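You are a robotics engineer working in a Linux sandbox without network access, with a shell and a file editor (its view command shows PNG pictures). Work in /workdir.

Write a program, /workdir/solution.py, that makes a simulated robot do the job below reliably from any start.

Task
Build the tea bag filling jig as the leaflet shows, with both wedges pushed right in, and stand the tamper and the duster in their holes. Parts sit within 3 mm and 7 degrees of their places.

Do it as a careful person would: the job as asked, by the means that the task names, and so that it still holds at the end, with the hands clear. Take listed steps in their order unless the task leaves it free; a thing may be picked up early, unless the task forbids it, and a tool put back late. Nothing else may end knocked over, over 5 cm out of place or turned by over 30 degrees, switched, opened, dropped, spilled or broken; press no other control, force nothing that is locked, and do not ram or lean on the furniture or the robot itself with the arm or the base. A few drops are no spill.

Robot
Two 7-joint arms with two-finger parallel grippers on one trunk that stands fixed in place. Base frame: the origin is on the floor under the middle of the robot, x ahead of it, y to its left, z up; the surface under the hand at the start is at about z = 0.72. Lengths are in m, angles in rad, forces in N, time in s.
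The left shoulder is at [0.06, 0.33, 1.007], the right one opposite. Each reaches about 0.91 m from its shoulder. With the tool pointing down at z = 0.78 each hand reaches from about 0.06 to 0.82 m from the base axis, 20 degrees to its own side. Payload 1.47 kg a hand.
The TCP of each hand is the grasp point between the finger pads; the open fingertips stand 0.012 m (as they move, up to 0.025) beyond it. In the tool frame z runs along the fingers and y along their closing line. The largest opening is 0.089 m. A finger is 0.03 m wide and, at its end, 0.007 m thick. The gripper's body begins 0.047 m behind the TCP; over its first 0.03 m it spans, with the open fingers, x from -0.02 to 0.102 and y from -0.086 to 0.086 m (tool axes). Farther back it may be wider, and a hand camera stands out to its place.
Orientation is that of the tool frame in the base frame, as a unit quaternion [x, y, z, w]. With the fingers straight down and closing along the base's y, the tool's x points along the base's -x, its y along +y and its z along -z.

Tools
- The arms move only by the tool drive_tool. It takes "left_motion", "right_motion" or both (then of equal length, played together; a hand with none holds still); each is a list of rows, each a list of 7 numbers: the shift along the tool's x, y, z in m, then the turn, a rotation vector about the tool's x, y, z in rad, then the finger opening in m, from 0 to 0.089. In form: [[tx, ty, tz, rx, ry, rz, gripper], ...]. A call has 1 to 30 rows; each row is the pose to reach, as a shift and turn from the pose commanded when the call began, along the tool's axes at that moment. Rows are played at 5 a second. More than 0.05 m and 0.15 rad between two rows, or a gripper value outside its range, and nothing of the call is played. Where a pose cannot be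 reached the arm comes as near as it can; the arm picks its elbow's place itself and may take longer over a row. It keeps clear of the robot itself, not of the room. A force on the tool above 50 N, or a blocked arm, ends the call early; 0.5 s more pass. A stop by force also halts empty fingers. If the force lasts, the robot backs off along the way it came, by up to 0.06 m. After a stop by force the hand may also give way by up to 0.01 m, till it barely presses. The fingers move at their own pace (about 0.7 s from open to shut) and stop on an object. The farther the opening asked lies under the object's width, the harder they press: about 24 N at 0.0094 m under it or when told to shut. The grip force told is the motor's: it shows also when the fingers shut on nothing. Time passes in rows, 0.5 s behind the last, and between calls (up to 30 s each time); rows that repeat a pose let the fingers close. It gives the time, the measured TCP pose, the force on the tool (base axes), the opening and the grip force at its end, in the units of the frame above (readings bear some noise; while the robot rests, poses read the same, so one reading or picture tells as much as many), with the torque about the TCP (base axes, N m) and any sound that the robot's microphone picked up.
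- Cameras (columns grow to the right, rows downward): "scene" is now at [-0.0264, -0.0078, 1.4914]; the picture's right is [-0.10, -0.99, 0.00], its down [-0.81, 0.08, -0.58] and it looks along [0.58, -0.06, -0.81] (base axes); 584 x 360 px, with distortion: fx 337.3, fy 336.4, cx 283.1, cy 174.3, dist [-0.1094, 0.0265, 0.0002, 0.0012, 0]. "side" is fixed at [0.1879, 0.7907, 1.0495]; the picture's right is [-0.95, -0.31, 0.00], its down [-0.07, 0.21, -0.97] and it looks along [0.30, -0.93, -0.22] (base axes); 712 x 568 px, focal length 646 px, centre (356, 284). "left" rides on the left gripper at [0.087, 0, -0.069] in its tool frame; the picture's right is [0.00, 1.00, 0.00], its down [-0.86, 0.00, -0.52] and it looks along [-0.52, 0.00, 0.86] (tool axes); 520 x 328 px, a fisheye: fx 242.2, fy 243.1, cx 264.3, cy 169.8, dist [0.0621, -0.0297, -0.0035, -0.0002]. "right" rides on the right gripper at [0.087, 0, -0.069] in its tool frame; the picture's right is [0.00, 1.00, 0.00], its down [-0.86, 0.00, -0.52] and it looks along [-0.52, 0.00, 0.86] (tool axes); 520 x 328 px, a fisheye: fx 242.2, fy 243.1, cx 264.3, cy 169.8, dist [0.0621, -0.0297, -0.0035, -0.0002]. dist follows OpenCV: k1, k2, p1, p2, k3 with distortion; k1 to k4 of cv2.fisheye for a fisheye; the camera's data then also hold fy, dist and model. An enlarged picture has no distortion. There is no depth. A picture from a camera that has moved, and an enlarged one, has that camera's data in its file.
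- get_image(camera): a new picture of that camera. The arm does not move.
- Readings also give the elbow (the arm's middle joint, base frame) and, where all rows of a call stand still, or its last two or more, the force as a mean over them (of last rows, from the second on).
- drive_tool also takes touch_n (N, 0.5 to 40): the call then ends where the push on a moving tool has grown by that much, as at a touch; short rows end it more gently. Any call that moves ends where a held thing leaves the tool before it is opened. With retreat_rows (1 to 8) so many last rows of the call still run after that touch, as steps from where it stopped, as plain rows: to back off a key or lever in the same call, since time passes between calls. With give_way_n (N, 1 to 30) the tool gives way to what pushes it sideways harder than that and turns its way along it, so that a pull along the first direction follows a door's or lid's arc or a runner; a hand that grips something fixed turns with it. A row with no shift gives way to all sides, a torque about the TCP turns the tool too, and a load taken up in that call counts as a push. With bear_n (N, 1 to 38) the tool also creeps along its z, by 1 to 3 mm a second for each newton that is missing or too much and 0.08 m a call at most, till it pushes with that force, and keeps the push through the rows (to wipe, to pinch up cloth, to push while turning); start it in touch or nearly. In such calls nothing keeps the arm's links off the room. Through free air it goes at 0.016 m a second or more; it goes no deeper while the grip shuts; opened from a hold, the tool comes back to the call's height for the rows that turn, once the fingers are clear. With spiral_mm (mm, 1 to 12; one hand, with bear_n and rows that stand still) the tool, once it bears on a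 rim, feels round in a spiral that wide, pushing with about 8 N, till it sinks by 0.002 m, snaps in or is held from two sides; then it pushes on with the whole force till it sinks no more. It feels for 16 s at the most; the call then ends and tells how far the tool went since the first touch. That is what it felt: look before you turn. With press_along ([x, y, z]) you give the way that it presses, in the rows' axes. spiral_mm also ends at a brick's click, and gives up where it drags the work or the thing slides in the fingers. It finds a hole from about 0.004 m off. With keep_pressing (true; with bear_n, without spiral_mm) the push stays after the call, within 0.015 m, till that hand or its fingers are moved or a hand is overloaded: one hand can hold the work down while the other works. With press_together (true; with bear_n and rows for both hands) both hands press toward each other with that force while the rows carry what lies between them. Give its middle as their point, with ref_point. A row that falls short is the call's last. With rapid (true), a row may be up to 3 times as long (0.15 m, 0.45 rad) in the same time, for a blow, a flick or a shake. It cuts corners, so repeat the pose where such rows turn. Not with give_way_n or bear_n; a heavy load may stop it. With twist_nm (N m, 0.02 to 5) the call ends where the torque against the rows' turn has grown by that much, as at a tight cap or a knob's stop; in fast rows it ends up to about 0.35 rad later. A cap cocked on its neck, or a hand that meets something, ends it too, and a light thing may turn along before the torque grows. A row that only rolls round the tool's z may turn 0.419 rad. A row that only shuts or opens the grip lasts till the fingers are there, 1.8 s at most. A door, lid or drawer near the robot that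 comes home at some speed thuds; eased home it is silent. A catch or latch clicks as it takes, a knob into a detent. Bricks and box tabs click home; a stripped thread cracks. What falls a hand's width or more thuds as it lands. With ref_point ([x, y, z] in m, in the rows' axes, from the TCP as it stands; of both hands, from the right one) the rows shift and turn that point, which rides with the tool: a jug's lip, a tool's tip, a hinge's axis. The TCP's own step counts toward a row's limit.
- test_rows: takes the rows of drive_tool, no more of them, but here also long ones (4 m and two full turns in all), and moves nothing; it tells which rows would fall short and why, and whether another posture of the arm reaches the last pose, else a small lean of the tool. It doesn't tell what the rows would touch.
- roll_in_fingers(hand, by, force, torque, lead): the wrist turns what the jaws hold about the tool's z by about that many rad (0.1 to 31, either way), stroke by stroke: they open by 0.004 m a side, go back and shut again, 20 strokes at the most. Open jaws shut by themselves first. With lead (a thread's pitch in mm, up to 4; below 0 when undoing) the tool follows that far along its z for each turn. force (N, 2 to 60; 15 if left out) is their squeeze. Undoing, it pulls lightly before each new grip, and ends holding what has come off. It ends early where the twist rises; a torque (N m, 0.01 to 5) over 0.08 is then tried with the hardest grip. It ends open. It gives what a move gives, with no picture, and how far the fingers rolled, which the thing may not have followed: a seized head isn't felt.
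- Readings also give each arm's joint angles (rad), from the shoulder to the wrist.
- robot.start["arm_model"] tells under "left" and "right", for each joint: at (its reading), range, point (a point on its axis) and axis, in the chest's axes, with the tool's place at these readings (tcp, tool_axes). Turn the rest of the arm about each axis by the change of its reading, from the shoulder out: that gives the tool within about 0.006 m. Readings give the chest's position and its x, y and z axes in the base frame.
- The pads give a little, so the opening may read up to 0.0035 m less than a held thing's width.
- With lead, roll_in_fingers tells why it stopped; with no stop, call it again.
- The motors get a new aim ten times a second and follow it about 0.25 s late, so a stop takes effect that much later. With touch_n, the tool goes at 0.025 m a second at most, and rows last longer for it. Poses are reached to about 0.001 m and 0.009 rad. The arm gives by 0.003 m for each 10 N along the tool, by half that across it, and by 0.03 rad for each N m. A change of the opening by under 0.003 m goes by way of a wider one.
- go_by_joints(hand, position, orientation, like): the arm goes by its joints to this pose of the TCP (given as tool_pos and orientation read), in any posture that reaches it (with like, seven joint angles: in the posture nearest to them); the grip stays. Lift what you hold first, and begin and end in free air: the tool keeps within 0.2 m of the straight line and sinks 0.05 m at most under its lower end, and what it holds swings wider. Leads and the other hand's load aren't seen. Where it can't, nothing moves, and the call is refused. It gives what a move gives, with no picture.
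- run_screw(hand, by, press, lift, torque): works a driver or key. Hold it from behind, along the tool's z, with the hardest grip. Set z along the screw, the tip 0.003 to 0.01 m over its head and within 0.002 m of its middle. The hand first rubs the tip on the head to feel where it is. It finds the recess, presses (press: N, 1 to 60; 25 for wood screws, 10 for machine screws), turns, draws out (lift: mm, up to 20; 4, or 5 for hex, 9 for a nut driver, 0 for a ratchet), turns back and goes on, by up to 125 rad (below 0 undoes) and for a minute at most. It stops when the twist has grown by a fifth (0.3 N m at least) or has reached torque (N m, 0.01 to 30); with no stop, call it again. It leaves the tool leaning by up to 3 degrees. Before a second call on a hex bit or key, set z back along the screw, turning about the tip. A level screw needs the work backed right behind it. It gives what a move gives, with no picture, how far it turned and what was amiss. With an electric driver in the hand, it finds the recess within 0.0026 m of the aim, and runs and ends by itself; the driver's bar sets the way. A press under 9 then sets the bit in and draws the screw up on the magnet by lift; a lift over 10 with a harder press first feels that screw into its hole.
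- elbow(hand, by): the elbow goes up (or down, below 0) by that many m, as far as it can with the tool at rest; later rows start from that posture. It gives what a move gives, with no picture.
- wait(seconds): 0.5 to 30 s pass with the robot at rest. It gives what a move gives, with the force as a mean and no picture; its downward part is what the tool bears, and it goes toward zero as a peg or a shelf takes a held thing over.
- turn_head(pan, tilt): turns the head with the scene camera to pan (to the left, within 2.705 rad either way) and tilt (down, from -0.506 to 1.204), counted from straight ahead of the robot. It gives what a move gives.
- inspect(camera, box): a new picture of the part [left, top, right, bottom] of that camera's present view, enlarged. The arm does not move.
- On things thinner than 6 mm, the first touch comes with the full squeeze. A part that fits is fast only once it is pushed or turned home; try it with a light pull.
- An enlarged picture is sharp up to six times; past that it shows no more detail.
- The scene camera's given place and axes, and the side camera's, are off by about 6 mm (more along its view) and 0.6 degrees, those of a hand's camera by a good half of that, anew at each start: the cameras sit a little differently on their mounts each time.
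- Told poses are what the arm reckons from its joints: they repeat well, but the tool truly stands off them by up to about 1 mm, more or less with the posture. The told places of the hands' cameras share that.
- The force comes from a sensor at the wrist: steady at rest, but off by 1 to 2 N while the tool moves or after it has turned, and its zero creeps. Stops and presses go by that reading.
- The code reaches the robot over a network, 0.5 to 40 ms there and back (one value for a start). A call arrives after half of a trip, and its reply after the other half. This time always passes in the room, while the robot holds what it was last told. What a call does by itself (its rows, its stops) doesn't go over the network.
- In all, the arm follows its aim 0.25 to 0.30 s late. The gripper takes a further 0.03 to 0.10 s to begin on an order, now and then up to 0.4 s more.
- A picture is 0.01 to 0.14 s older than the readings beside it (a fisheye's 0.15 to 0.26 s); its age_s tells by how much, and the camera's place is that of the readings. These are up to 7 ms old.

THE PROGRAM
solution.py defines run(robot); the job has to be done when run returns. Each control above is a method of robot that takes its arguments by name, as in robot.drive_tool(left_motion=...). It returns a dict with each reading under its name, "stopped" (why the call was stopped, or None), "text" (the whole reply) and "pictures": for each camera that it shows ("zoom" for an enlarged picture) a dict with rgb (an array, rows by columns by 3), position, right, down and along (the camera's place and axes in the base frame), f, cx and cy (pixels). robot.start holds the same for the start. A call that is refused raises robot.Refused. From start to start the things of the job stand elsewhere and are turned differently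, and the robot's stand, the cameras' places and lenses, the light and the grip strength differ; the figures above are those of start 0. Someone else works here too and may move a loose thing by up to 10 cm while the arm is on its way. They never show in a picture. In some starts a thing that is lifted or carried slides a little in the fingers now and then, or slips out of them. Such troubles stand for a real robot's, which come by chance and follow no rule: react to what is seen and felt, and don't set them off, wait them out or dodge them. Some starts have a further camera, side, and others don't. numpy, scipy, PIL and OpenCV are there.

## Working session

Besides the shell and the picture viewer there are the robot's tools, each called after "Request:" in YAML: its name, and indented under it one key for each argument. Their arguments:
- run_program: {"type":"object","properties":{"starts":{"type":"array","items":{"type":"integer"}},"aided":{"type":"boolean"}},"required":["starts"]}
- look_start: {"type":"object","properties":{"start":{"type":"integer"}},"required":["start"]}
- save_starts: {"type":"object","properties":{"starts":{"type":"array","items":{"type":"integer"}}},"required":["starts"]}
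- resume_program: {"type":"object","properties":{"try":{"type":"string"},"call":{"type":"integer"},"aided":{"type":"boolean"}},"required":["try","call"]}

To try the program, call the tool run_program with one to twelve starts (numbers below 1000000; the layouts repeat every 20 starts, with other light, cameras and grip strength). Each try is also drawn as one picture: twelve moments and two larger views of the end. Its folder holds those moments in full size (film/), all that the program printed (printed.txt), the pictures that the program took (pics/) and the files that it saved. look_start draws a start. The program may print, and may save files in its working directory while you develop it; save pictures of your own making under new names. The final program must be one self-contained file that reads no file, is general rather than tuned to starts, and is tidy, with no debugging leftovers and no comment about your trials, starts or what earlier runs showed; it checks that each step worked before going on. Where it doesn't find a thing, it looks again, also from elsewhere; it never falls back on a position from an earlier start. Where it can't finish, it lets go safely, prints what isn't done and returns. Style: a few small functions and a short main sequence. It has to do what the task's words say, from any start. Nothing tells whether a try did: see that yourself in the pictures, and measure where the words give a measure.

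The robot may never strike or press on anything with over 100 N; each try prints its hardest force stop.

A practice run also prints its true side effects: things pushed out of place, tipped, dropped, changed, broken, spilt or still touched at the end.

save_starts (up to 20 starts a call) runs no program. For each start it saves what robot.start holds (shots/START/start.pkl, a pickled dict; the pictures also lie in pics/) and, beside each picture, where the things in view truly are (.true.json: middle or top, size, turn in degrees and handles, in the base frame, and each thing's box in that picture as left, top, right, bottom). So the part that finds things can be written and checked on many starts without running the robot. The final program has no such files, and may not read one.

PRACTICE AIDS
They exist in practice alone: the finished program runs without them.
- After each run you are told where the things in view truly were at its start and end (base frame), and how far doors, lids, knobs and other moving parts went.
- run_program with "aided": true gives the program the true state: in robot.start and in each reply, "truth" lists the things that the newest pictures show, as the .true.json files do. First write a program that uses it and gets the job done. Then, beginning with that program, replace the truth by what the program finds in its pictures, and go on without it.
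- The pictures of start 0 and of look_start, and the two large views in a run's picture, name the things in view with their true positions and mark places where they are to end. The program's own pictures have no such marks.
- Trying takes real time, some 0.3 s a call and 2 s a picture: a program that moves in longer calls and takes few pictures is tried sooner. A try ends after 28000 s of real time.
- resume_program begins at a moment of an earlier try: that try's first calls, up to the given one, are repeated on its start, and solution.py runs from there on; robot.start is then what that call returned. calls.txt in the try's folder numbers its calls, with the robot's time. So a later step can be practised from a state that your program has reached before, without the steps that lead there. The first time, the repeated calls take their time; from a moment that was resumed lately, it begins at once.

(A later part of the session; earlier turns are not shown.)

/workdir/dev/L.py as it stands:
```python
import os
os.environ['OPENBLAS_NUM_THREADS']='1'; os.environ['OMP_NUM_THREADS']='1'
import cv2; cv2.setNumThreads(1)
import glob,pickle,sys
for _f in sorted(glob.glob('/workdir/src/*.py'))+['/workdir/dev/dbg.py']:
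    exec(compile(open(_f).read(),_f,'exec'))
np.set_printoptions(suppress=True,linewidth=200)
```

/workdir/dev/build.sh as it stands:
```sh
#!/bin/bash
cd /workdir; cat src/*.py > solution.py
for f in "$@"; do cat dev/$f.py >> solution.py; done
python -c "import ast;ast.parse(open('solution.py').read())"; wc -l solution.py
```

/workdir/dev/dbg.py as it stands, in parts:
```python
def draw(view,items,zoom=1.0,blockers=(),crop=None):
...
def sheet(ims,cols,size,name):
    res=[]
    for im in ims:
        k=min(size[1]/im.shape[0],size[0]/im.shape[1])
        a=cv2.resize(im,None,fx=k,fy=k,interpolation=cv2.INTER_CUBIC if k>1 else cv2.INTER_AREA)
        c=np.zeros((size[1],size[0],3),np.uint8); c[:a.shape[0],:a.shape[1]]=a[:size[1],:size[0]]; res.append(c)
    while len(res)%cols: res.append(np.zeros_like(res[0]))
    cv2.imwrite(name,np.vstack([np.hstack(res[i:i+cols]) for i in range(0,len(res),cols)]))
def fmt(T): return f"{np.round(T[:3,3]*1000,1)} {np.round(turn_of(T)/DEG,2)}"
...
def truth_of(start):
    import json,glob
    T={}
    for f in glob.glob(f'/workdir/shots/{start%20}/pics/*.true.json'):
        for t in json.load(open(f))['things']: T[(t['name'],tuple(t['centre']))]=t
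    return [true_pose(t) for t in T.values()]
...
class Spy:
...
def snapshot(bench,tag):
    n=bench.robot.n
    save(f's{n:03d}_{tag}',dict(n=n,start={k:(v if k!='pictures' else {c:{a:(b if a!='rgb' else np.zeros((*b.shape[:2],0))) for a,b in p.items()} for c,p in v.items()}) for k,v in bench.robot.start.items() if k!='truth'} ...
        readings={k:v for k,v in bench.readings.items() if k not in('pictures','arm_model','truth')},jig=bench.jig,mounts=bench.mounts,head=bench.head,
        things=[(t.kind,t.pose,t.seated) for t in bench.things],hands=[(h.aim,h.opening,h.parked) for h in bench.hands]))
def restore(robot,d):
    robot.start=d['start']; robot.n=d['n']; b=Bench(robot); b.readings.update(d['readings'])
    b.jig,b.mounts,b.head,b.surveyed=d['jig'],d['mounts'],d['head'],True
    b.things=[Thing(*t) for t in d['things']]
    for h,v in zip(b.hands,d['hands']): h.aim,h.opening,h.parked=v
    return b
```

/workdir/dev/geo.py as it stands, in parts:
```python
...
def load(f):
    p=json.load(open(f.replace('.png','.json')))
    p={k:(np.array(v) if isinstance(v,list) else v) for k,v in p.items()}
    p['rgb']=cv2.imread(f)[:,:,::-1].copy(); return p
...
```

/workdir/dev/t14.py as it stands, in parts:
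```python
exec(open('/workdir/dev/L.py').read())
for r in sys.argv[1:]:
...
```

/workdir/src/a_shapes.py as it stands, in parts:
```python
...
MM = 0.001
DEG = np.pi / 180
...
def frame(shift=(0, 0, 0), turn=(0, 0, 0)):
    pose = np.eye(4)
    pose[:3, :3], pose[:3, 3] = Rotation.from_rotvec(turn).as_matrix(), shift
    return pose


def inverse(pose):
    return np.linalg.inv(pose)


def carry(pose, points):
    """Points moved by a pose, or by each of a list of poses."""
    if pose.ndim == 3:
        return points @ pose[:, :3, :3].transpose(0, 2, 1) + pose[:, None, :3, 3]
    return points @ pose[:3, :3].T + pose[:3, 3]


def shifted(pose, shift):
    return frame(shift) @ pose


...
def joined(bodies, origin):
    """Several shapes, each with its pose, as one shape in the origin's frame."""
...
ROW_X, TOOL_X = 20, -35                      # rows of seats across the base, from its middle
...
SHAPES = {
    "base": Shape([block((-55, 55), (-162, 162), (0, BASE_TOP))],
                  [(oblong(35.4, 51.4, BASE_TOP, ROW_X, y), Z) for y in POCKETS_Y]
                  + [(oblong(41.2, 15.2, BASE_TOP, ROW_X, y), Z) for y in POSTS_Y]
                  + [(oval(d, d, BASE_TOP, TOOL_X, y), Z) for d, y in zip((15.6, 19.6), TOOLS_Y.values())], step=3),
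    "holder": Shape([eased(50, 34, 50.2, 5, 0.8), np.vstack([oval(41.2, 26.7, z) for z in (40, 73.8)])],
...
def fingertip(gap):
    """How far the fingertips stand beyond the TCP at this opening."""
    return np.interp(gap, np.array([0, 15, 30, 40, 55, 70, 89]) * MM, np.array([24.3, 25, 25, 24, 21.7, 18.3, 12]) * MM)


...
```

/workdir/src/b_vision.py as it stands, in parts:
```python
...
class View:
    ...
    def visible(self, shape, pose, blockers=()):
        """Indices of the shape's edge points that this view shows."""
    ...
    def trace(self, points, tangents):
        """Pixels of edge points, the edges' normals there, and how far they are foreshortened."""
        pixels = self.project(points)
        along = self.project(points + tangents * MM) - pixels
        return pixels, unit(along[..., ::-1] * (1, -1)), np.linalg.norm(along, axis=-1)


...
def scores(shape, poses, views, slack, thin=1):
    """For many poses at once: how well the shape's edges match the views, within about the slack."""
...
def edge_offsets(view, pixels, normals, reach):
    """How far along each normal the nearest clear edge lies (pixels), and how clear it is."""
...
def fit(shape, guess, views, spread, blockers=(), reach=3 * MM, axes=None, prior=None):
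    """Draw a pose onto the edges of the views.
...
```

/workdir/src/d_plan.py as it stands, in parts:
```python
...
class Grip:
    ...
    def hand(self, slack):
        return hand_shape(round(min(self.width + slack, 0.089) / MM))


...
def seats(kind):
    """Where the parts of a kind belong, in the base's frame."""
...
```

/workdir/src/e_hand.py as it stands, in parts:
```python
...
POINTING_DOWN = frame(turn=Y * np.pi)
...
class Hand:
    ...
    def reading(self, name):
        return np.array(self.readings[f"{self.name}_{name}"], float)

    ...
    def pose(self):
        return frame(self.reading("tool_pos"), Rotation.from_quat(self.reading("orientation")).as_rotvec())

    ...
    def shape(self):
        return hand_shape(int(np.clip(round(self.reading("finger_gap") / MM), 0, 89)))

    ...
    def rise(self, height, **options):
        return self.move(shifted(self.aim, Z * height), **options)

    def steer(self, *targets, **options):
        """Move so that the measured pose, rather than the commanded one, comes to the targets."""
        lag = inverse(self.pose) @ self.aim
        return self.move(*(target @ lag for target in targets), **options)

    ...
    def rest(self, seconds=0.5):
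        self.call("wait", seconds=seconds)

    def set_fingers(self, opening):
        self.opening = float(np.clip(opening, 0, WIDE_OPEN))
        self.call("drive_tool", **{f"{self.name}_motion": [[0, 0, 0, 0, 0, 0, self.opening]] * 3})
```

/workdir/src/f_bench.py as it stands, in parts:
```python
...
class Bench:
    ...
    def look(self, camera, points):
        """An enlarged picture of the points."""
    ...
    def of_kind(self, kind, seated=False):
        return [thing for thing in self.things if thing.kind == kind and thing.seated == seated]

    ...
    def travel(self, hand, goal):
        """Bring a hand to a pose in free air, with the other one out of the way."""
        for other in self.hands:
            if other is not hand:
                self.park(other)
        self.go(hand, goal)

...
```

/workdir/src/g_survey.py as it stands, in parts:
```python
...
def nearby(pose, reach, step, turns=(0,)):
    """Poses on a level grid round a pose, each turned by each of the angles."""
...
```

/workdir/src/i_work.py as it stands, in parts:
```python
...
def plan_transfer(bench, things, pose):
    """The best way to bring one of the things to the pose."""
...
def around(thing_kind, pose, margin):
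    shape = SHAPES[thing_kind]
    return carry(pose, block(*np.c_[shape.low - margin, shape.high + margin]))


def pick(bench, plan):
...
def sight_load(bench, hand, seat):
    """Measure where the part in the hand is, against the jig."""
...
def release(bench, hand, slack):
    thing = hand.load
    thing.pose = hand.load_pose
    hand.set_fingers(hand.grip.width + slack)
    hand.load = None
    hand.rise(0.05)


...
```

View /workdir/v/a.png

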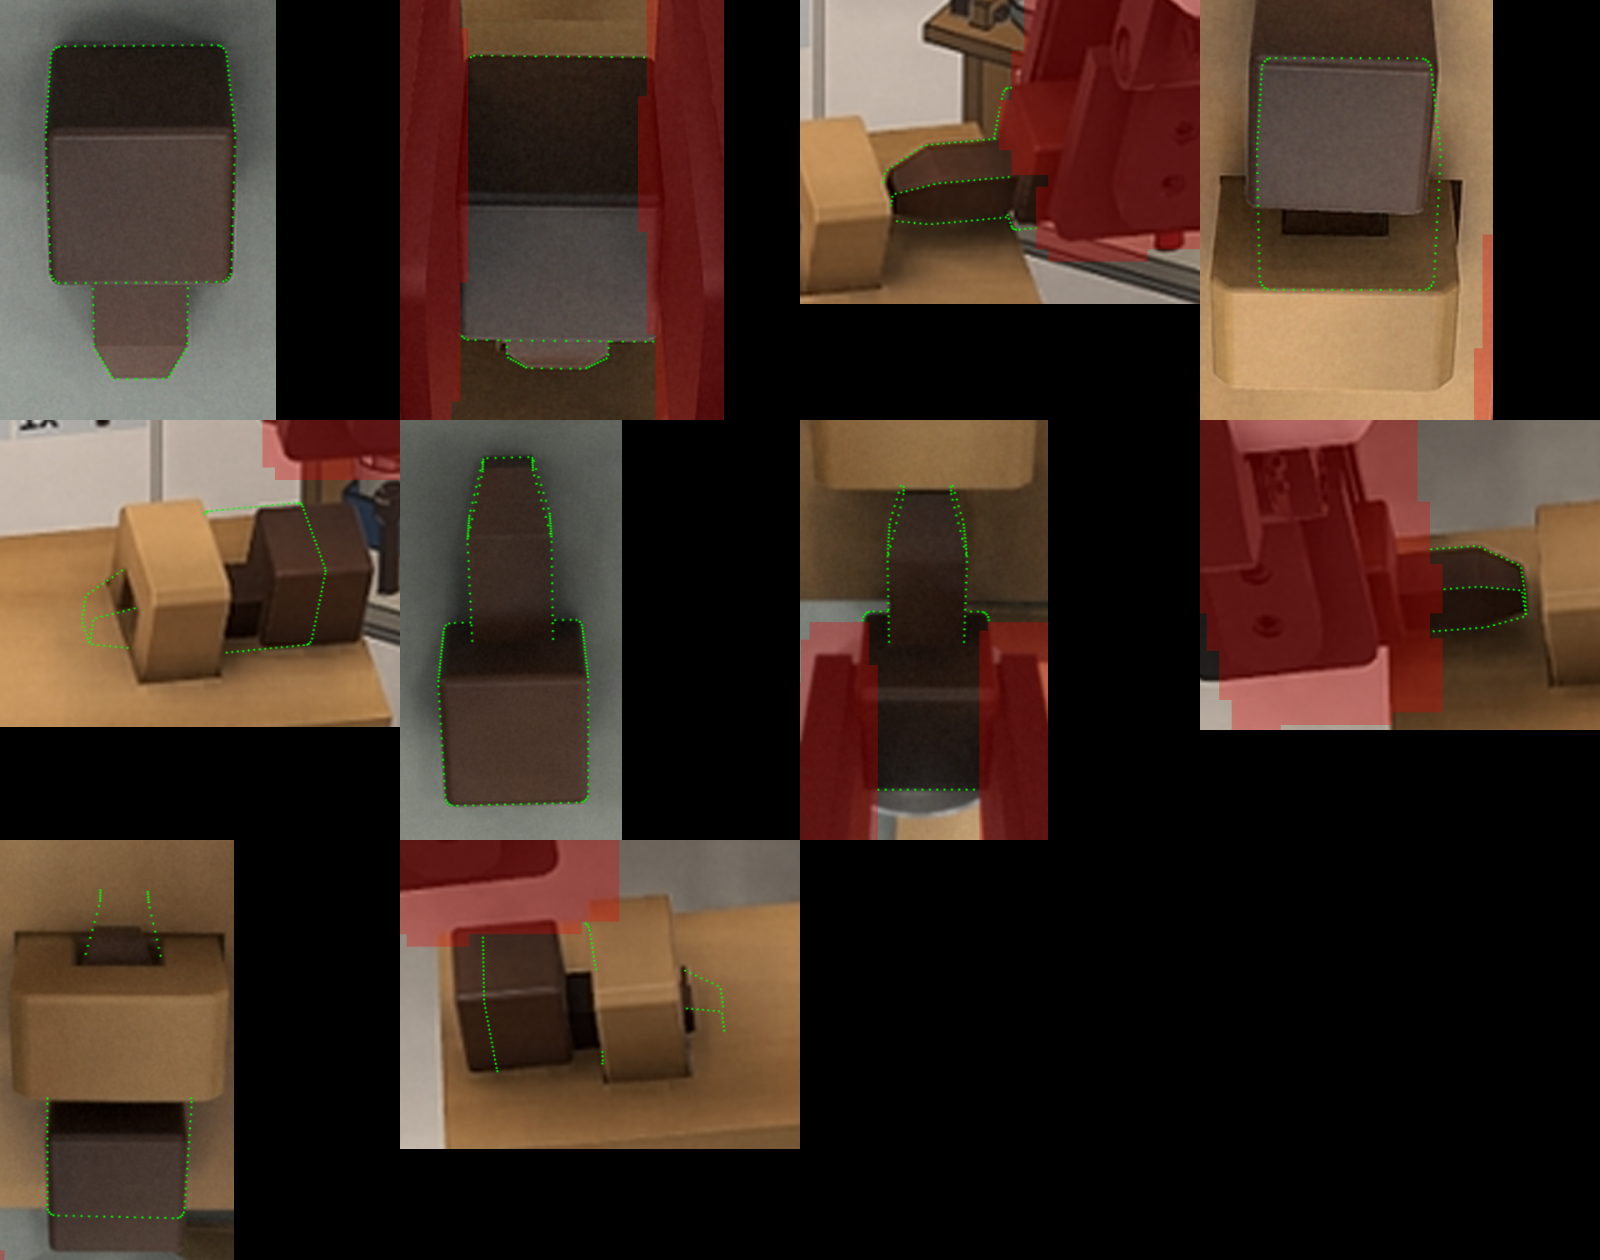

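```bash
cd /workdir; cat > dev/t15.py <<'E'
exec(open('/workdir/dev/L.py').read())
r=sys.argv[1]; jig=frame(np.array(eval(sys.argv[2])))
d=pickle.load(open(f'runs/{r}/cal.pkl','rb')); base=SHAPES['base']
def measure(v,shape,pose,bl=()):
    idx=v.visible(shape,pose,bl); P=carry(pose,shape.points[idx])
    px,n,st=v.trace(P,shape.tangents[idx]@pose[:3,:3].T); off,clear=edge_offsets(v,px,n,1.5)
    w=st*shape.lengths[idx]/MM*clear/(1+(2.5*off/1.5)**2)**2/8
    return shape.points[idx],px+n*off[:,None],n,w
S=[]; ims=[]
for v in map(unpack_view,d['views']):
    poses=nearby(d['jig'],0.012,0.002)
    m=fit(base,poses[scores(base,poses,[v],2*MM).argmax()],[v],(0.02,0.02,0.01,0.02,0.02,0.03),reach=4*MM)
    print(v.size,round(v.f),round(m.quality,2),round(m.seen,2),fmt(m.pose),np.round(v.told[:3,3],2))
    ims.append(draw(v,[(base,m.pose)],1.5,crop=20))
    if m.quality>0.7 and m.seen>0.2: S.append((v,*measure(v,base,m.pose)))
sheet(ims[:6],3,(640,500),'v/a.png')
def solve(usef,usec,usek):
    def err(x,det=False):
        out=[]
        for v,P,px,n,w in S:
            T=v.told@frame(x[:3],x[3:6]); L=carry(inverse(T)@jig@frame(x[9:12]),P)
            u=L[:,:2]/L[:,2:]; u=u*(1+x[6]*usef+usek*x[12]*np.sum(u*u,1,keepdims=True))+x[7:9]*usec
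            e=np.sum((v.f*u+v.centre-px)*n,1)
            out.append(np.sqrt(np.sum(w*e**2)/w.sum()) if det else e*np.sqrt(w))
        return np.array(out) if det else np.concatenate(out+[x[9:12]/0.001,x[6:9]/0.1,x[12:]])
    x=least_squares(err,np.zeros(13),x_scale=0.01).x
    print(usef,usec,np.round(x[:3]*1000,1),np.round(x[3:6]/DEG,2),np.round(x[6:9],4),np.round(x[9:12]*1000,1),round(x[12],4),np.round(err(x,True),1))
solve(0,0,0);solve(1,0,0);solve(1,1,0);solve(1,1,1)
E
python dev/t15.py 014_start5 "(0.64,-0.115,0.72)"; python dev/t15.py 014_start1 "(0.59,-0.115,0.72)"
```

```text
[520 520] 521 0.91 1.0 [ 638.1 -113.6  721.3] [ 0.01 -0.08 -0.05] [ 0.45 -0.12  1.15]
[520 520] 565 0.91 1.0 [ 638.  -113.7  721.3] [ 0.02 -0.06 -0.05] [ 0.45 -0.12  1.15]
[520 520] 336 0.91 0.97 [ 637.6 -113.8  721.4] [ 0.04 -0.02 -0.04] [ 0.51 -0.12  1.02]
[520 520] 565 0.9 0.75 [ 637.8 -113.8  721.1] [ 0.14 -0.11  0.02] [ 0.51 -0.12  1.02]
[520 520] 400 0.96 0.95 [ 637.6 -116.8  720.3] [ 0.28 -1.27  0.02] [ 0.57 -0.29  1.02]
[520 520] 565 0.94 0.87 [ 637.7 -116.7  720. ] [ 0.34 -1.6   0.01] [ 0.57 -0.29  1.02]
[520 520] 421 0.96 1.0 [ 638.5 -119.1  721.4] [ 0.06  0.25 -0.01] [ 0.66 -0.3   1.02]
[520 520] 565 0.97 0.85 [ 638.6 -119.   721.2] [ 0.07  0.3  -0.01] [ 0.66 -0.3   1.02]
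[520 520] 593 0.92 1.0 [ 637.8 -118.9  721.4] [ 0.06  0.2  -0.03] [ 0.64 -0.31  1.15]
[520 520] 565 0.95 1.0 [ 637.8 -118.7  721.3] [ 0.05  0.4  -0.03] [ 0.64 -0.31  1.15]
[520 520] 451 0.94 1.0 [ 642.5 -113.2  721.1] [-0.08 -0.07 -0.04] [0.64 0.07 1.02]
[520 520] 565 0.89 0.83 [ 642.5 -113.2  721. ] [-0.09 -0.08 -0.04] [0.64 0.07 1.02]
[520 520] 570 0.93 1.0 [ 643.1 -113.5  721.9] [-0.09 -0.15 -0.08] [0.64 0.   1.18]
[520 520] 565 0.97 1.0 [ 643.1 -113.5  721.9] [-0.02 -0.01 -0.08] [0.64 0.   1.18]
[520 520] 326 0.85 0.96 [ 639.8 -112.6  721.2] [ 0.   -0.1  -0.03] [ 0.54 -0.03  1.02]
[520 520] 565 0.89 0.83 [ 639.9 -112.6  720.7] [-0.07 -0.28 -0.05] [ 0.54 -0.03  1.02]
0 0 [-0.8  1.9  1.9] [ 0.05  0.03 -0.07] [ 0. -0. -0.] [ 0.4 -1.   0.8] 0.0 [0.3 0.3 0.2 0.2 0.4 0.7 0.3 0.2 0.3 0.3 0.3 0.3 0.3 0.3 0.2 0.2]
1 0 [-0.8  1.8  1.6] [ 0.05  0.03 -0.07] [0.0013 0.     0.    ] [ 0.4 -1.   0.7] 0.0 [0.3 0.3 0.3 0.2 0.4 0.7 0.3 0.2 0.3 0.3 0.3 0.3 0.3 0.3 0.2 0.2]
1 1 [-0.8  1.8  1.5] [-0.05  0.14 -0.07] [0.0019 0.0021 0.002 ] [ 0.4 -1.   0.6] 0.0 [0.3 0.3 0.2 0.3 0.4 0.7 0.3 0.2 0.3 0.3 0.2 0.3 0.3 0.3 0.2 0.2]
1 1 [-0.8  1.8  1.5] [-0.06  0.15 -0.07] [0.0017 0.0023 0.0022] [ 0.4 -1.   0.5] 0.0041 [0.3 0.3 0.2 0.3 0.4 0.7 0.3 0.2 0.3 0.3 0.2 0.3 0.3 0.3 0.2 0.2]
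[520 520] 527 0.85 1.0 [ 591.5 -115.4  720.9] [-0.15  0.11 -0.1 ] [ 0.4  -0.12  1.15]
[520 520] 565 0.94 1.0 [ 591.5 -115.4  720.8] [-0.04  0.05 -0.08] [ 0.4  -0.12  1.15]
[520 520] 342 0.94 1.0 [ 591.8 -115.4  720.9] [-0.13  0.11 -0.08] [ 0.46 -0.12  1.02]
[520 520] 565 0.88 0.78 [ 591.9 -115.5  720.6] [-0.1   0.13 -0.06] [ 0.46 -0.12  1.02]
[520 520] 407 0.96 0.95 [ 591.2 -115.9  719.4] [-0.18 -1.29 -0.01] [ 0.53 -0.29  1.02]
[520 520] 565 0.88 0.87 [ 591.4 -115.8  719.2] [-0.15 -1.62 -0.01] [ 0.53 -0.29  1.02]
[520 520] 427 0.97 1.0 [ 590.4 -116.4  719.8] [-0.33  0.02 -0.07] [ 0.61 -0.3   1.02]
[520 520] 565 0.96 0.85 [ 590.4 -116.5  719.7] [-0.35  0.05 -0.07] [ 0.61 -0.3   1.02]
[520 520] 597 0.95 1.0 [ 591.  -117.5  720.1] [-0.37  0.29 -0.07] [ 0.59 -0.31  1.15]
[520 520] 565 0.94 1.0 [ 590.9 -117.5  720.1] [-0.41  0.25 -0.07] [ 0.59 -0.31  1.15]
[520 520] 458 0.95 1.0 [ 592.7 -116.4  720.4] [ 0.16 -0.14 -0.04] [0.59 0.07 1.02]
[520 520] 565 0.92 0.85 [ 592.7 -116.4  720.3] [ 0.21 -0.19 -0.04] [0.59 0.07 1.02]
[520 520] 600 0.94 1.0 [ 593.1 -115.5  720.5] [ 0.15 -0.14 -0.01] [0.59 0.08 1.15]
[520 520] 565 0.93 1.0 [ 593.2 -115.5  720.6] [ 0.15 -0.1  -0.01] [0.59 0.08 1.15]
[520 520] 333 0.85 0.97 [ 592.4 -115.8  721.1] [ 0.09  0.06 -0.05] [ 0.49 -0.03  1.02]
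[520 520] 565 0.82 0.85 [ 592.5 -115.8  720.8] [ 0.03  0.04 -0.07] [ 0.49 -0.03  1.02]
0 0 [-1.1 -2.5 -4.5] [-0.28  0.18 -0.19] [0. 0. 0.] [ 1.8 -1.5  0.9] 0.0 [0.5 0.5 0.2 0.2 0.4 0.6 0.4 0.5 0.5 0.4 0.3 0.4 0.5 0.4 0.3 0.3]
1 0 [-1.1 -2.5 -5. ] [-0.28  0.18 -0.19] [ 0.0017  0.     -0.    ] [ 1.8 -1.5  0.9] 0.0 [0.5 0.5 0.3 0.2 0.4 0.6 0.4 0.5 0.5 0.4 0.3 0.4 0.4 0.4 0.3 0.3]
1 1 [-1.1 -2.4 -5.5] [-0.52  0.33 -0.2 ] [0.0031 0.0027 0.0047] [ 1.8 -1.5  0.8] 0.0 [0.4 0.5 0.3 0.2 0.4 0.6 0.4 0.5 0.5 0.5 0.4 0.4 0.4 0.4 0.3 0.4]
1 1 [-1.1 -2.4 -5.7] [-0.53  0.35 -0.2 ] [0.003 0.003 0.005] [ 1.8 -1.5  0.8] 0.0062 [0.4 0.4 0.2 0.2 0.4 0.6 0.4 0.5 0.6 0.5 0.3 0.4 0.4 0.4 0.3 0.4]
```

View /workdir/v/a.png

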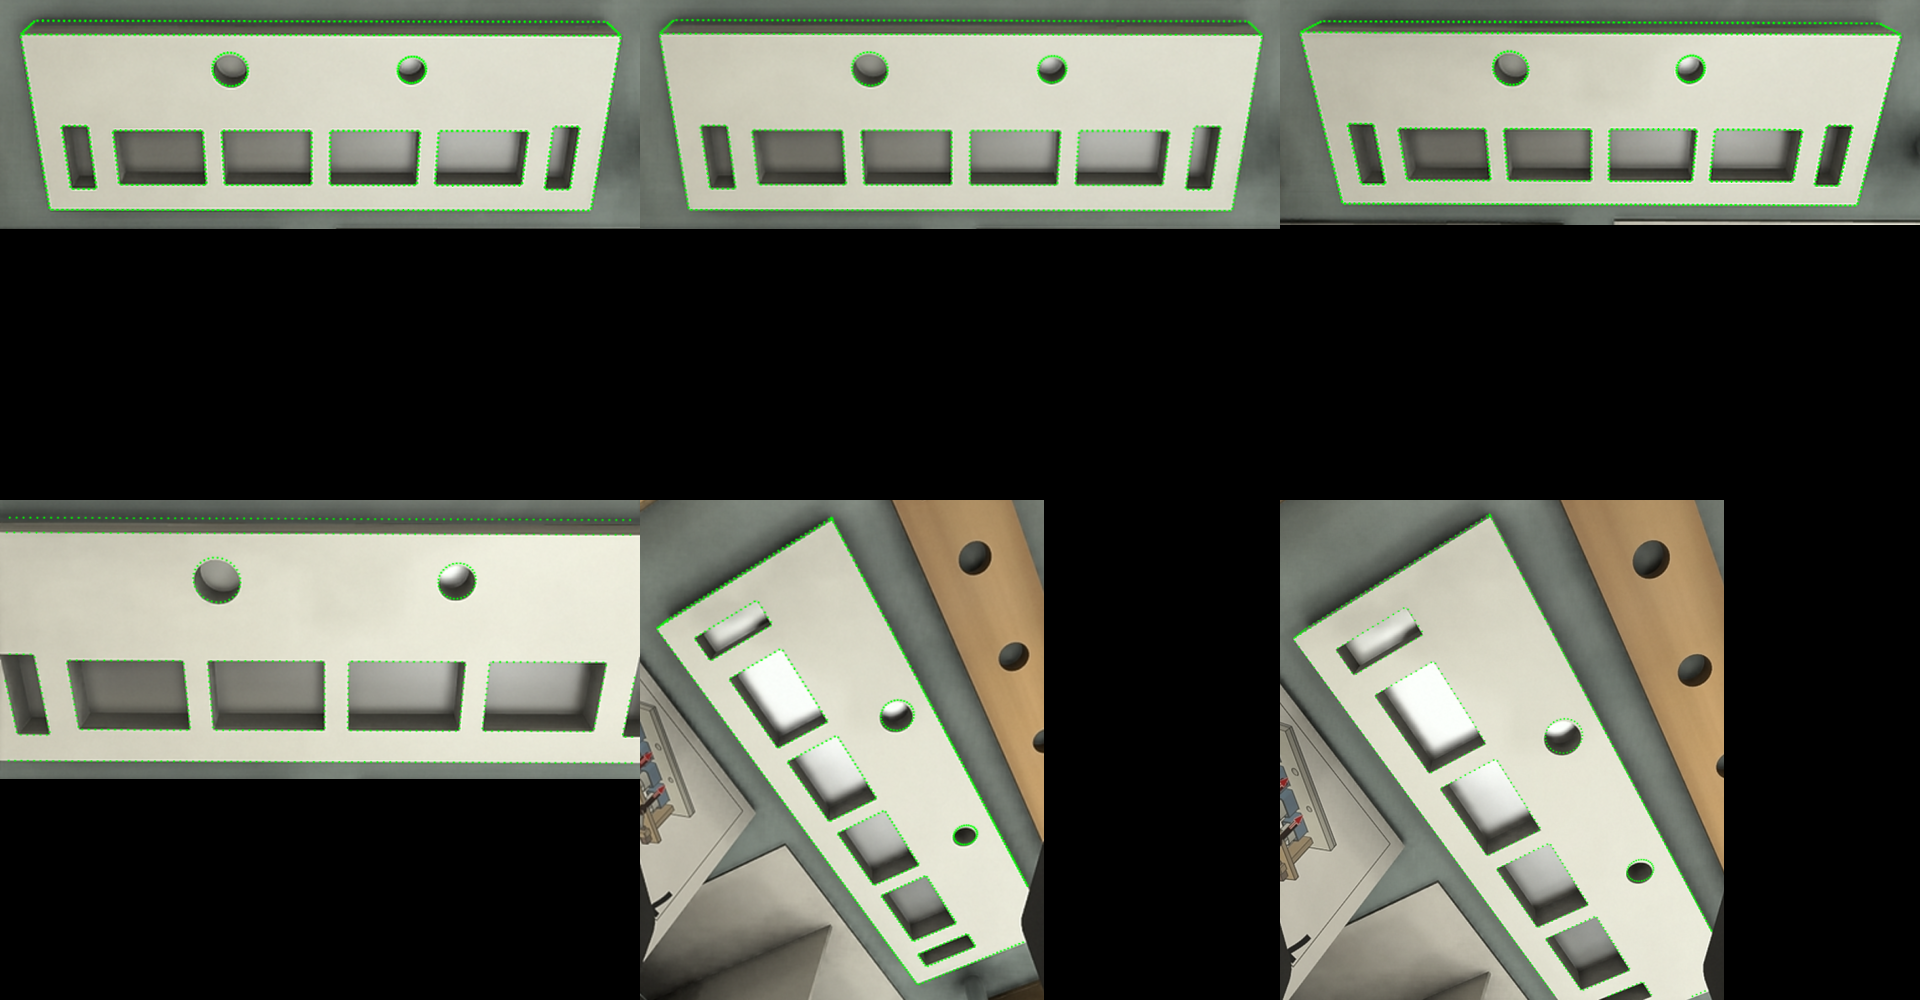

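```bash
cd /workdir; tail -9 runs/013_start5/log.txt | grep -o '#[0-9]* .*' | sed 's/ F\[.*q/ q/' | cut -c1-170; tail -9 runs/013_start6/log.txt | grep -o '#[0-9]* .*' | sed 's/ F\[.*q/ q/'| cut -c1-170; tail -3 runs/013_start5/calls.txt | cut -c1-400;  tail -3 runs/013_start6/calls.txt | cut -c1-400; grep -h PLAN runs/013_start[356]/log.txt | cut -c1-80 | tr -s ' ' | tr '\n' ';'; python - <<'E'
import pickle,numpy as np
st=pickle.load(open('/workdir/shots/5/start.pkl','rb')); print(np.round(st['arm_model']['right']['range'],2).tolist())
E
```

```text
#276 399s r go_by   -> [459.4, 278.1, 907.4] q[0.96, 0.77, -0.03, 1.2, 0.29, 0.92, 2.36] 
#277 400s r drive [13.7, -0.0, 37.6, -0.0, -0.0, -0.0, 58.0]  -> [459.1, 278.0, 867.7] q[0.96, 0.81, -0.02, 1.24, 0.3, 0.83, 2.33] 
#278 401s r drive [0.0, 0.0, 0.0, 0.0, 0.0, 0.0, 68.0]  -> [459.2, 278.1, 868.3] q[0.96, 0.8, -0.02, 1.25, 0.3, 0.83, 2.33] 
#280 405s r drive [26.9, -1.2, 64.9, 11.3, -3.9, 33.7, 68.0] {'touch_n': 6} -> [460.8, 275.3, 798.1] q[0.95, 0.89, -0.01, 1.31, 0.33, 0.68, 2.31] 
#281 406s r drive [0.0, 0.0, 0.0, 0.0, 0.0, 0.0, 40.0]  -> [460.8, 275.3, 798.1] q[0.95, 0.89, -0.01, 1.31, 0.33, 0.68, 2.31] 
#282 407s r drive [-13.8, 0.1, -37.5, 0.0, -0.0, 0.0, 40.0]  -> [460.0, 274.9, 837.9] q[0.96, 0.83, -0.03, 1.3, 0.32, 0.74, 2.34] 
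#102 168s r go_by   -> [507.1, -408.1, 930.4] q[-0.1, 0.05, 0.0, 2.09, -0.18, 1.1, -1.01] 
#103 170s r drive [14.0, 0.0, 78.8, -0.0, 0.0, -0.0, 40.0]  -> [506.7, -408.7, 850.2] q[-0.11, 0.16, -0.0, 2.19, -0.2, 0.88, -0.97] 
#104 172s r drive [0.0, 0.0, 0.0, 0.0, 0.0, 0.0, 50.0]  -> [506.4, -409.7, 850.6] q[-0.11, 0.16, -0.01, 2.19, -0.2, 0.88, -0.98] 
#106 175s r drive [12.6, -0.9, 67.3, -1.4, 3.0, -12.9, 50.0] {'touch_n': 6} -> [505.7, -408.4, 782.9] q[-0.1, 0.3, -0.01, 2.23, -0.24, 0.7, -0.94] 
#107 176s r drive [0.0, 0.0, 0.0, 0.0, 0.0, 0.0, 22.0]  -> [505.7, -408.3, 781.6] q[-0.1, 0.3, -0.01, 2.23, -0.24, 0.7, -0.94] 
#108 179s r drive [-30.9, -0.2, -177.3, 0.0, 0.0, 0.0, 22.0]  -> [505.2, -407.8, 961.3] q[-0.1, 0.01, 0.0, 2.04, -0.17, 1.18, -1.04] 
#109 182s r go_by   -> [649.6, 5.4, 1240.5] q[0.52, 0.41, 0.04, 0.93, -0.12, 1.24, -0.77] 
280 404.7 s drive_tool
281 406.1 s drive_tool
282 407.4 s drive_tool
107 176.5 s drive_tool
108 178.8 s drive_tool
109 181.5 s go_by_joints
PLAN holder [ 20. -93. 8.] [ 0. 0. 90.] right 0.0;PLAN holder [ 20. -31. 8.] [ 0. 0. 90.] right 0.13;PLAN holder [20. 31. 8.] [ 0. 0. 90.] right 0.12;PLAN holder [20. 93. 8.] [ 0. 0. 90.] right 2.68;PLAN upright [ 20. -140. 8.] [ 0. 0. 90.] right 0.0;PLAN upright [ 20. 140. 8.] [ 0. 0. 90.] right 0.02;PLAN bar [ 20. 0. 103.] [ 0. 0. 90.] right 2.48;PLAN holder [ 20. -93. 8.] [ 0. 0. 90.] right 0.0;PLAN holder [ 20. -31. 8.] [ 0. 0. 90.] right 0.01;PLAN holder [20. 31. 8.] [ 0. 0. 90.] right 0.08;PLAN holder [20. 93. 8.] [ 0. 0. 90.] right 1.13;PLAN upright [ 20. -140. 8.] [ 0. 0. 90.] right 0.0;PLAN upright [ 20. 140. 8.] [ 0. 0. 90.] left 0.16;PLAN bar [ 20. 0. 103.] [ 0. 0. 90.] right 2.6;PLAN wedge [ 20. -145.5 115. ] [ 0. 0. -90.] right 3.17;PLAN wedge [ 20. 145.5 115. ] [ 0. 0. 90.] left 1.64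;PLAN funnel [ 20. -93. 72.] [0. 0. 0.] right 0.16;PLAN funnel [ 20. -31. 72.] [0. 0. 0.] right 0.65;PLAN holder [ 20. -93. 8.] [ 0. 0. 90.] right 0.05;PLAN holder [ 20. -31. 8.] [ 0. 0. 90.] right 0.07;PLAN holder [20. 31. 8.] [ 0. 0. 90.] right 0.21;PLAN holder [20. 93. 8.] [ 0. 0. 90.] right 2.21;[[-3.05, 3.05], [-2.02, 2.06], [-3.05, 3.05], [-0.05, 3.16], [-3.05, 3.05], [-1.66, 3.11], [-3.05, 3.05]]
```

```bash
cd /workdir; ls runs/013_start5/s*.pkl | tr '\n' ' '; cat > dev/mkres.py <<'E'
# usage: mkres.py snapshot.pkl  -> dev/x_state.py
import sys,base64,zlib,pickle
d=pickle.load(open(sys.argv[1],'rb')); d['start']={k:v for k,v in d['start'].items()}
open('/workdir/dev/x_state.py','w').write("\nimport base64,zlib\nSTATE=pickle.loads(zlib.decompress(base64.b64decode(%r)))\n"%base64.b64encode(zlib.compress(pickle.dumps(d))).decode())
print('call',d['n'])
E
cat > dev/x_exp.py <<'E'
def run(robot):
    now=dict(robot.start); robot=Spy(robot); bench=restore(robot,STATE)
    bench.wood = [t for t in bench.things if t.seated and t.kind in ("base", "upright", "bar")]
    bench.anchor = joined([t.body for t in bench.wood], bench.jig)
    seat=bench.jig@seats('wedge')[0]
    plan=plan_transfer(bench,bench.of_kind('wedge'),seat); pick(bench,plan); hand=plan.hand
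    way=-seat[:3,0]
    tool=lambda short,above=0: shifted(seat,-way*short+Z*above)@inverse(hand.grasp)
    bench.travel(hand,tool(0.024,0.02))
    for above in (0.007,0.0005):
        sight_load(bench,hand,seat); hand.steer(tool(0.024,above),speed=0.04)
    ims=[]
    for short in (18,14,10,6,3,0,-3,-6,-9,-12,-15):
        stop=hand.steer(tool(short*MM,0.0004),speed=0.02,touch_n=8); hand.rest()
        print(short,fmt(inverse(seat)@hand.load_pose),np.round(hand.reading('wrist_force'),1),stop and 'STOP')
        ims.append(bench.look('scene',around('wedge',seat,0.025)).rgb)
        if np.linalg.norm(hand.reading('wrist_force'))>12: break
    release(bench,hand,6*MM); hand.rest(); ims.append(bench.look('scene',around('wedge',seat,0.025)).rgb)
    sheet([i.astype(np.uint8)[:,:,::-1] for i in ims],4,(400,330),'push.png')
E
python dev/mkres.py $(ls runs/013_start5/s*wedge.pkl | head -1); dev/build.sh dbg x_state x_exp
```

```text
runs/013_start5/s030_holder.pkl runs/013_start5/s064_holder.pkl runs/013_start5/s088_holder.pkl runs/013_start5/s112_holder.pkl runs/013_start5/s136_upright.pkl runs/013_start5/s159_upright.pkl runs/013_start5/s183_bar.pkl runs/013_start5/s206_wedge.pkl runs/013_start5/s229_wedge.pkl runs/013_start5/s252_funnel.pkl runs/013_start5/s275_funnel.pkl call 206
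1306 solution.py
```

Request:
resume_program:
  try: "013_start5"
  call: 206

```text
start 5: the program ran to its end; ended at 343 s after 54 calls; force stops 0; side effects: none; picture: runs/015_start5/film.png
truly, at the start (base frame, m): jig base middle [0.64, -0.115, 0.732], turned -90.0 degrees; bag holder middle [0.448, -0.252, 0.757], turned -16.0 degrees; bag holder middle [0.441, -0.343, 0.757], turned -88.0 degrees; bag holder middle [0.53, -0.5, 0.757], turned -173.0 degrees; bag holder middle [0.515, -0.388, 0.757], turned 170.0 degrees; upright middle [0.458, -0.097, 0.783], turned -135.0 degrees; upright middle [0.448, -0.187, 0.783], turned -53.0 degrees; funnel bar middle [0.537, -0.138, 0.726], turned -90.0 degrees; locking wedge middle [0.453, 0.111, 0.729], turned 32.0 degrees; locking wedge middle [0.449, 0.166, 0.729], turned -62.0 degrees; leaf funnel middle [0.459, 0.281, 0.757], turned -43.0 degrees; leaf funnel middle [0.556, 0.276, 0.757], turned -66.0 degrees; leaf funnel middle [0.563, 0.163, 0.761], turned -93.0 degrees; leaf funnel middle [0.662, 0.127, 0.757], turned -152.0 degrees; leaf tamper middle [0.636, -0.435, 0.771], turned -107.0 degrees; leaf duster middle [0.62, -0.488, 0.772], turned -107.0 degrees
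truly, at the end (base frame, m): jig base middle [0.64, -0.108, 0.732], turned -90.0 degrees; bag holder middle [0.66, -0.015, 0.765], turned -90.0 degrees; bag holder middle [0.66, -0.077, 0.765], turned -90.0 degrees; bag holder middle [0.66, -0.2, 0.765], turned 90.0 degrees; bag holder middle [0.66, -0.138, 0.765], turned 90.0 degrees; upright middle [0.661, -0.248, 0.791], turned 90.0 degrees; upright middle [0.66, 0.032, 0.791], turned 90.0 degrees; funnel bar middle [0.661, -0.107, 0.83], turned -90.0 degrees; locking wedge middle [0.453, 0.111, 0.729], turned 32.0 degrees; locking wedge middle [0.661, -0.256, 0.845], turned -91.0 degrees; leaf funnel middle [0.459, 0.281, 0.757], turned -43.0 degrees; leaf funnel middle [0.556, 0.276, 0.757], turned -66.0 degrees; leaf funnel middle [0.563, 0.163, 0.761], turned -93.0 degrees; leaf funnel middle [0.662, 0.127, 0.757], turned -152.0 degrees; leaf tamper middle [0.636, -0.435, 0.771], turned -107.0 degrees; leaf duster middle [0.62, -0.488, 0.772], turned -107.0 degrees
18 [17.7  0.4  0.8] [-0.03  0.25  0.06] [-0.1  0.1 -0.2] None
14 [14.3 -0.2  0.6] [ 0.04 -0.16 -0.1 ] [ 0.  -0.1  0. ] None
10 [9.9 0.4 0.4] [-0.04  0.25 -0.1 ] [-0.2 -0.2  0. ] None
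6 [6.7 0.3 0.8] [-0.04 -0.24 -0.1 ] [ 0.2 -0.3  0.3] None
3 [ 4.  -0.2  0.8] [ 0.12 -0.08 -0.27] [ 0.2 -2.6  1.6] None
0 [ 2.2 -0.1  0.6] [0.29 0.09 0.06] [ 0.  -4.1  1.5] None
-3 [-1.9  0.4  0.7] [-0.11 -0.48  0.3 ] [ 0.  -4.5  1.5] None
-6 [-5.5  0.3  0.8] [ 0.04  0.33 -0.26] [-0.2 -5.7  2.6] None
-9 [-7.3  0.4  0.7] [ 0.13 -0.08 -0.1 ] [-0.1 -7.7  3. ] None
-12 [-10.9   0.2   0.8] [ 0.04  0.   -0.27] [ 0.2 -8.8  2.8] None
-15 [-16.1   0.4   0.9] [-0.03  0.09  0.22] [ 0.7 -8.3  3.4] None
```

View /workdir/runs/015_start5/push.png

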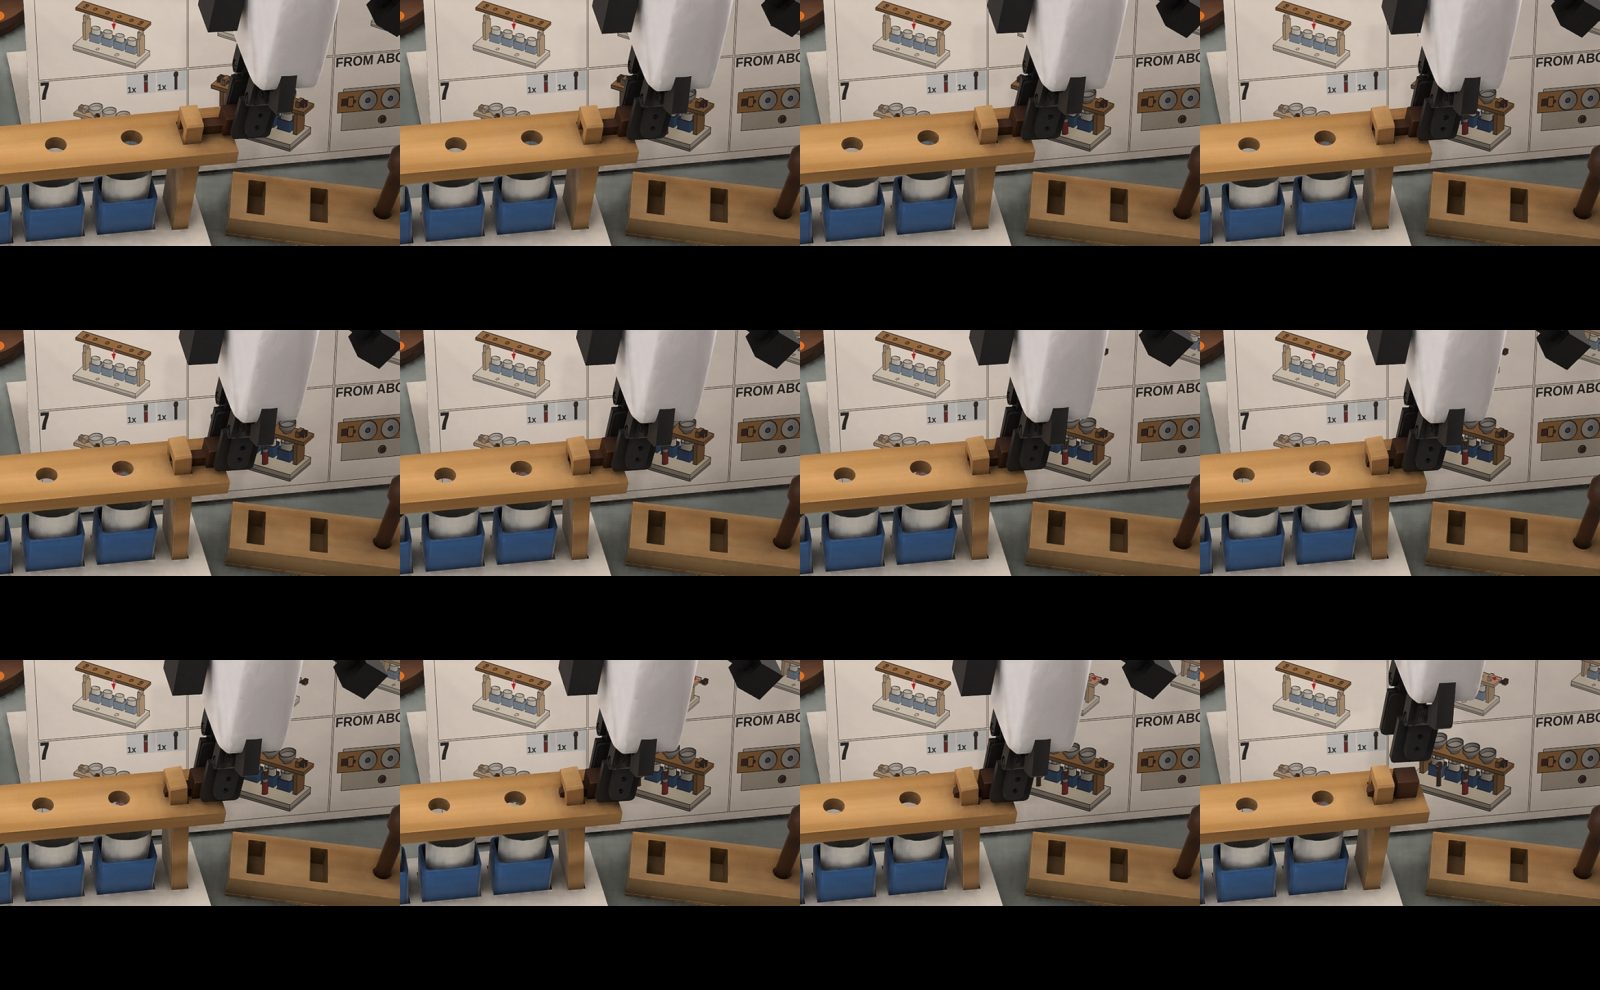

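```bash
cd /workdir; python - <<'E'
s=open('dev/x_exp.py').read()
s=s[:s.index('    ims=[]')]+'''    ims=[]
    hand.steer(tool(7*MM,0.0004),speed=0.02,touch_n=3)
    release(bench,hand,6*MM); hand.rest(); ims.append(bench.look('scene',around('wedge',seat,0.025)).rgb)
    tip=fingertip(0.032)
    goal=bench.jig@frame((ROW_X*MM,-0.151,0.115+0.0115+tip))@POINTING_DOWN
    hand.set_fingers(0.056); bench.travel(hand,shifted(goal,Z*0.03)); print(hand.steer(goal,touch_n=4))
    ims.append(bench.look('scene',around('wedge',seat,0.025)).rgb)
    for g in (40,34,28,22,0):
        hand.set_fingers(g*MM); hand.rest(); print(g,hand.reading('finger_gap'),hand.reading('finger_force'),hand.reading('wrist_force'))
        ims.append(bench.look('scene',around('wedge',seat,0.025)).rgb)
    hand.set_fingers(0.05); hand.rise(0.04); hand.rest();ims.append(bench.look('scene',around('wedge',seat,0.025)).rgb)
    sheet([i.astype(np.uint8)[:,:,::-1] for i in ims],4,(480,330),'push.png')
'''
open('dev/x_exp.py','w').write(s)
E
dev/build.sh dbg x_state x_exp
```

```text
1310 solution.py
```

Request:
resume_program:
  try: "013_start5"
  call: 206

```text
start 5: the program crashed; ended at 323 s after 23 calls; force stops 0; side effects: none; picture: runs/016_start5/film.png
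truly, at the start (base frame, m): jig base middle [0.64, -0.115, 0.732], turned -90.0 degrees; bag holder middle [0.448, -0.252, 0.757], turned -16.0 degrees; bag holder middle [0.441, -0.343, 0.757], turned -88.0 degrees; bag holder middle [0.53, -0.5, 0.757], turned -173.0 degrees; bag holder middle [0.515, -0.388, 0.757], turned 170.0 degrees; upright middle [0.458, -0.097, 0.783], turned -135.0 degrees; upright middle [0.448, -0.187, 0.783], turned -53.0 degrees; funnel bar middle [0.537, -0.138, 0.726], turned -90.0 degrees; locking wedge middle [0.453, 0.111, 0.729], turned 32.0 degrees; locking wedge middle [0.449, 0.166, 0.729], turned -62.0 degrees; leaf funnel middle [0.459, 0.281, 0.757], turned -43.0 degrees; leaf funnel middle [0.556, 0.276, 0.757], turned -66.0 degrees; leaf funnel middle [0.563, 0.163, 0.761], turned -93.0 degrees; leaf funnel middle [0.662, 0.127, 0.757], turned -152.0 degrees; leaf tamper middle [0.636, -0.435, 0.771], turned -107.0 degrees; leaf duster middle [0.62, -0.488, 0.772], turned -107.0 degrees
truly, at the end (base frame, m): jig base middle [0.64, -0.115, 0.732], turned -90.0 degrees; bag holder middle [0.661, -0.022, 0.765], turned -90.0 degrees; bag holder middle [0.66, -0.084, 0.765], turned -90.0 degrees; bag holder middle [0.66, -0.207, 0.765], turned 90.0 degrees; bag holder middle [0.66, -0.145, 0.765], turned 90.0 degrees; upright middle [0.66, -0.255, 0.791], turned 90.0 degrees; upright middle [0.66, 0.025, 0.791], turned 90.0 degrees; funnel bar middle [0.66, -0.115, 0.83], turned -90.0 degrees; locking wedge middle [0.453, 0.111, 0.729], turned 32.0 degrees; locking wedge middle [0.659, -0.273, 0.845], turned -90.0 degrees; leaf funnel middle [0.459, 0.281, 0.757], turned -43.0 degrees; leaf funnel middle [0.556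, 0.276, 0.757], turned -66.0 degrees; leaf funnel middle [0.563, 0.163, 0.761], turned -93.0 degrees; leaf funnel middle [0.662, 0.127, 0.757], turned -152.0 degrees; leaf tamper middle [0.636, -0.435, 0.771], turned -107.0 degrees; leaf duster middle [0.62, -0.488, 0.772], turned -107.0 degrees
Traceback (most recent call last):
  File "solution.py", line 1304, in run
    hand.set_fingers(0.056); bench.travel(hand,shifted(goal,Z*0.03)); print(hand.steer(goal,touch_n=4))
                             ~~~~~~~~~~~~^^^^^^^^^^^^^^^^^^^^^^^^^^^
  File "solution.py", line 856, in travel
    self.go(hand, goal)
    ~~~~~~~^^^^^^^^^^^^
  File "solution.py", line 843, in go
    route, hand.parked = self.route(hand, goal), False
                         ~~~~~~~~~~^^^^^^^^^^^^
  File "solution.py", line 839, in route
    raise Trouble(f"the {hand.name} hand has no free way")
<run_path>.Trouble: the right hand has no free way
```

View /workdir/runs/016_start5/push.png

```text
The path /workdir/runs/016_start5/push.png does not exist. Please provide a valid path.
```

```bash
cd /workdir; cat > dev/t16.py <<'E'
exec(open('/workdir/dev/L.py').read())
for i in range(20):
    T=truth_of(i); jig=[p for k,p in T if k=='base'][0]; bar=inverse(jig)@[p for k,p in T if k=='bar'][0]
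    if bar[1,0]<0: bar=bar@frame(turn=Z*np.pi)
    e=carry(bar,np.array([[x,-27,0] for x in(-175,0,175)])*MM)*1000
    print(i,np.round(jig[:2,3],3),'gap',np.round(-55-e[:,0]),'y',np.round(e[:,1]))
E
python dev/t16.py
```

```text
0 [ 0.59  -0.115] gap [57. 48. 39.] y [-201.  -26.  148.]
1 [ 0.59  -0.115] gap [33. 27. 21.] y [-190.  -15.  160.]
2 [ 0.59  -0.015] gap [18. 18. 18.] y [-153.   22.  197.]
3 [ 0.59  -0.115] gap [25. 22. 19.] y [-238.  -63.  112.]
4 [ 0.54  -0.165] gap [107.  82.  58.] y [-181.   -8.  166.]
5 [ 0.64  -0.115] gap [21. 21. 21.] y [-198.  -23.  152.]
6 [ 0.64  -0.015] gap [34. 25. 16.] y [-180.   -5.  169.]
7 [ 0.59  -0.015] gap [20. 20. 20.] y [-197.  -22.  153.]
8 [ 0.59  -0.115] gap [23. 26. 29.] y [-151.   24.  199.]
9 [ 0.69  -0.165] gap [17. 23. 29.] y [-174.    1.  176.]
10 [ 0.64  -0.015] gap [38. 29. 20.] y [-153.   22.  196.]
11 [ 0.59  -0.165] gap [ 53.  83. 114.] y [-139.   34.  206.]
12 [ 0.59  -0.065] gap [49. 46. 43.] y [-194.  -19.  156.]
13 [ 0.54  -0.115] gap [36. 36. 36.] y [-224.  -49.  126.]
14 [ 0.64  -0.015] gap [18. 21. 24.] y [-179.   -4.  171.]
15 [ 0.59  -0.015] gap [39. 36. 33.] y [-134.   41.  216.]
16 [ 0.64  -0.165] gap [30. 27. 24.] y [-161.   14.  189.]
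17 [ 0.64  -0.115] gap [12. 15. 18.] y [-156.   19.  194.]
18 [ 0.54  -0.065] gap [32. 35. 38.] y [-182.   -7.  168.]
19 [ 0.64  -0.115] gap [60. 72. 84.] y [-169.    6.  180.]
```

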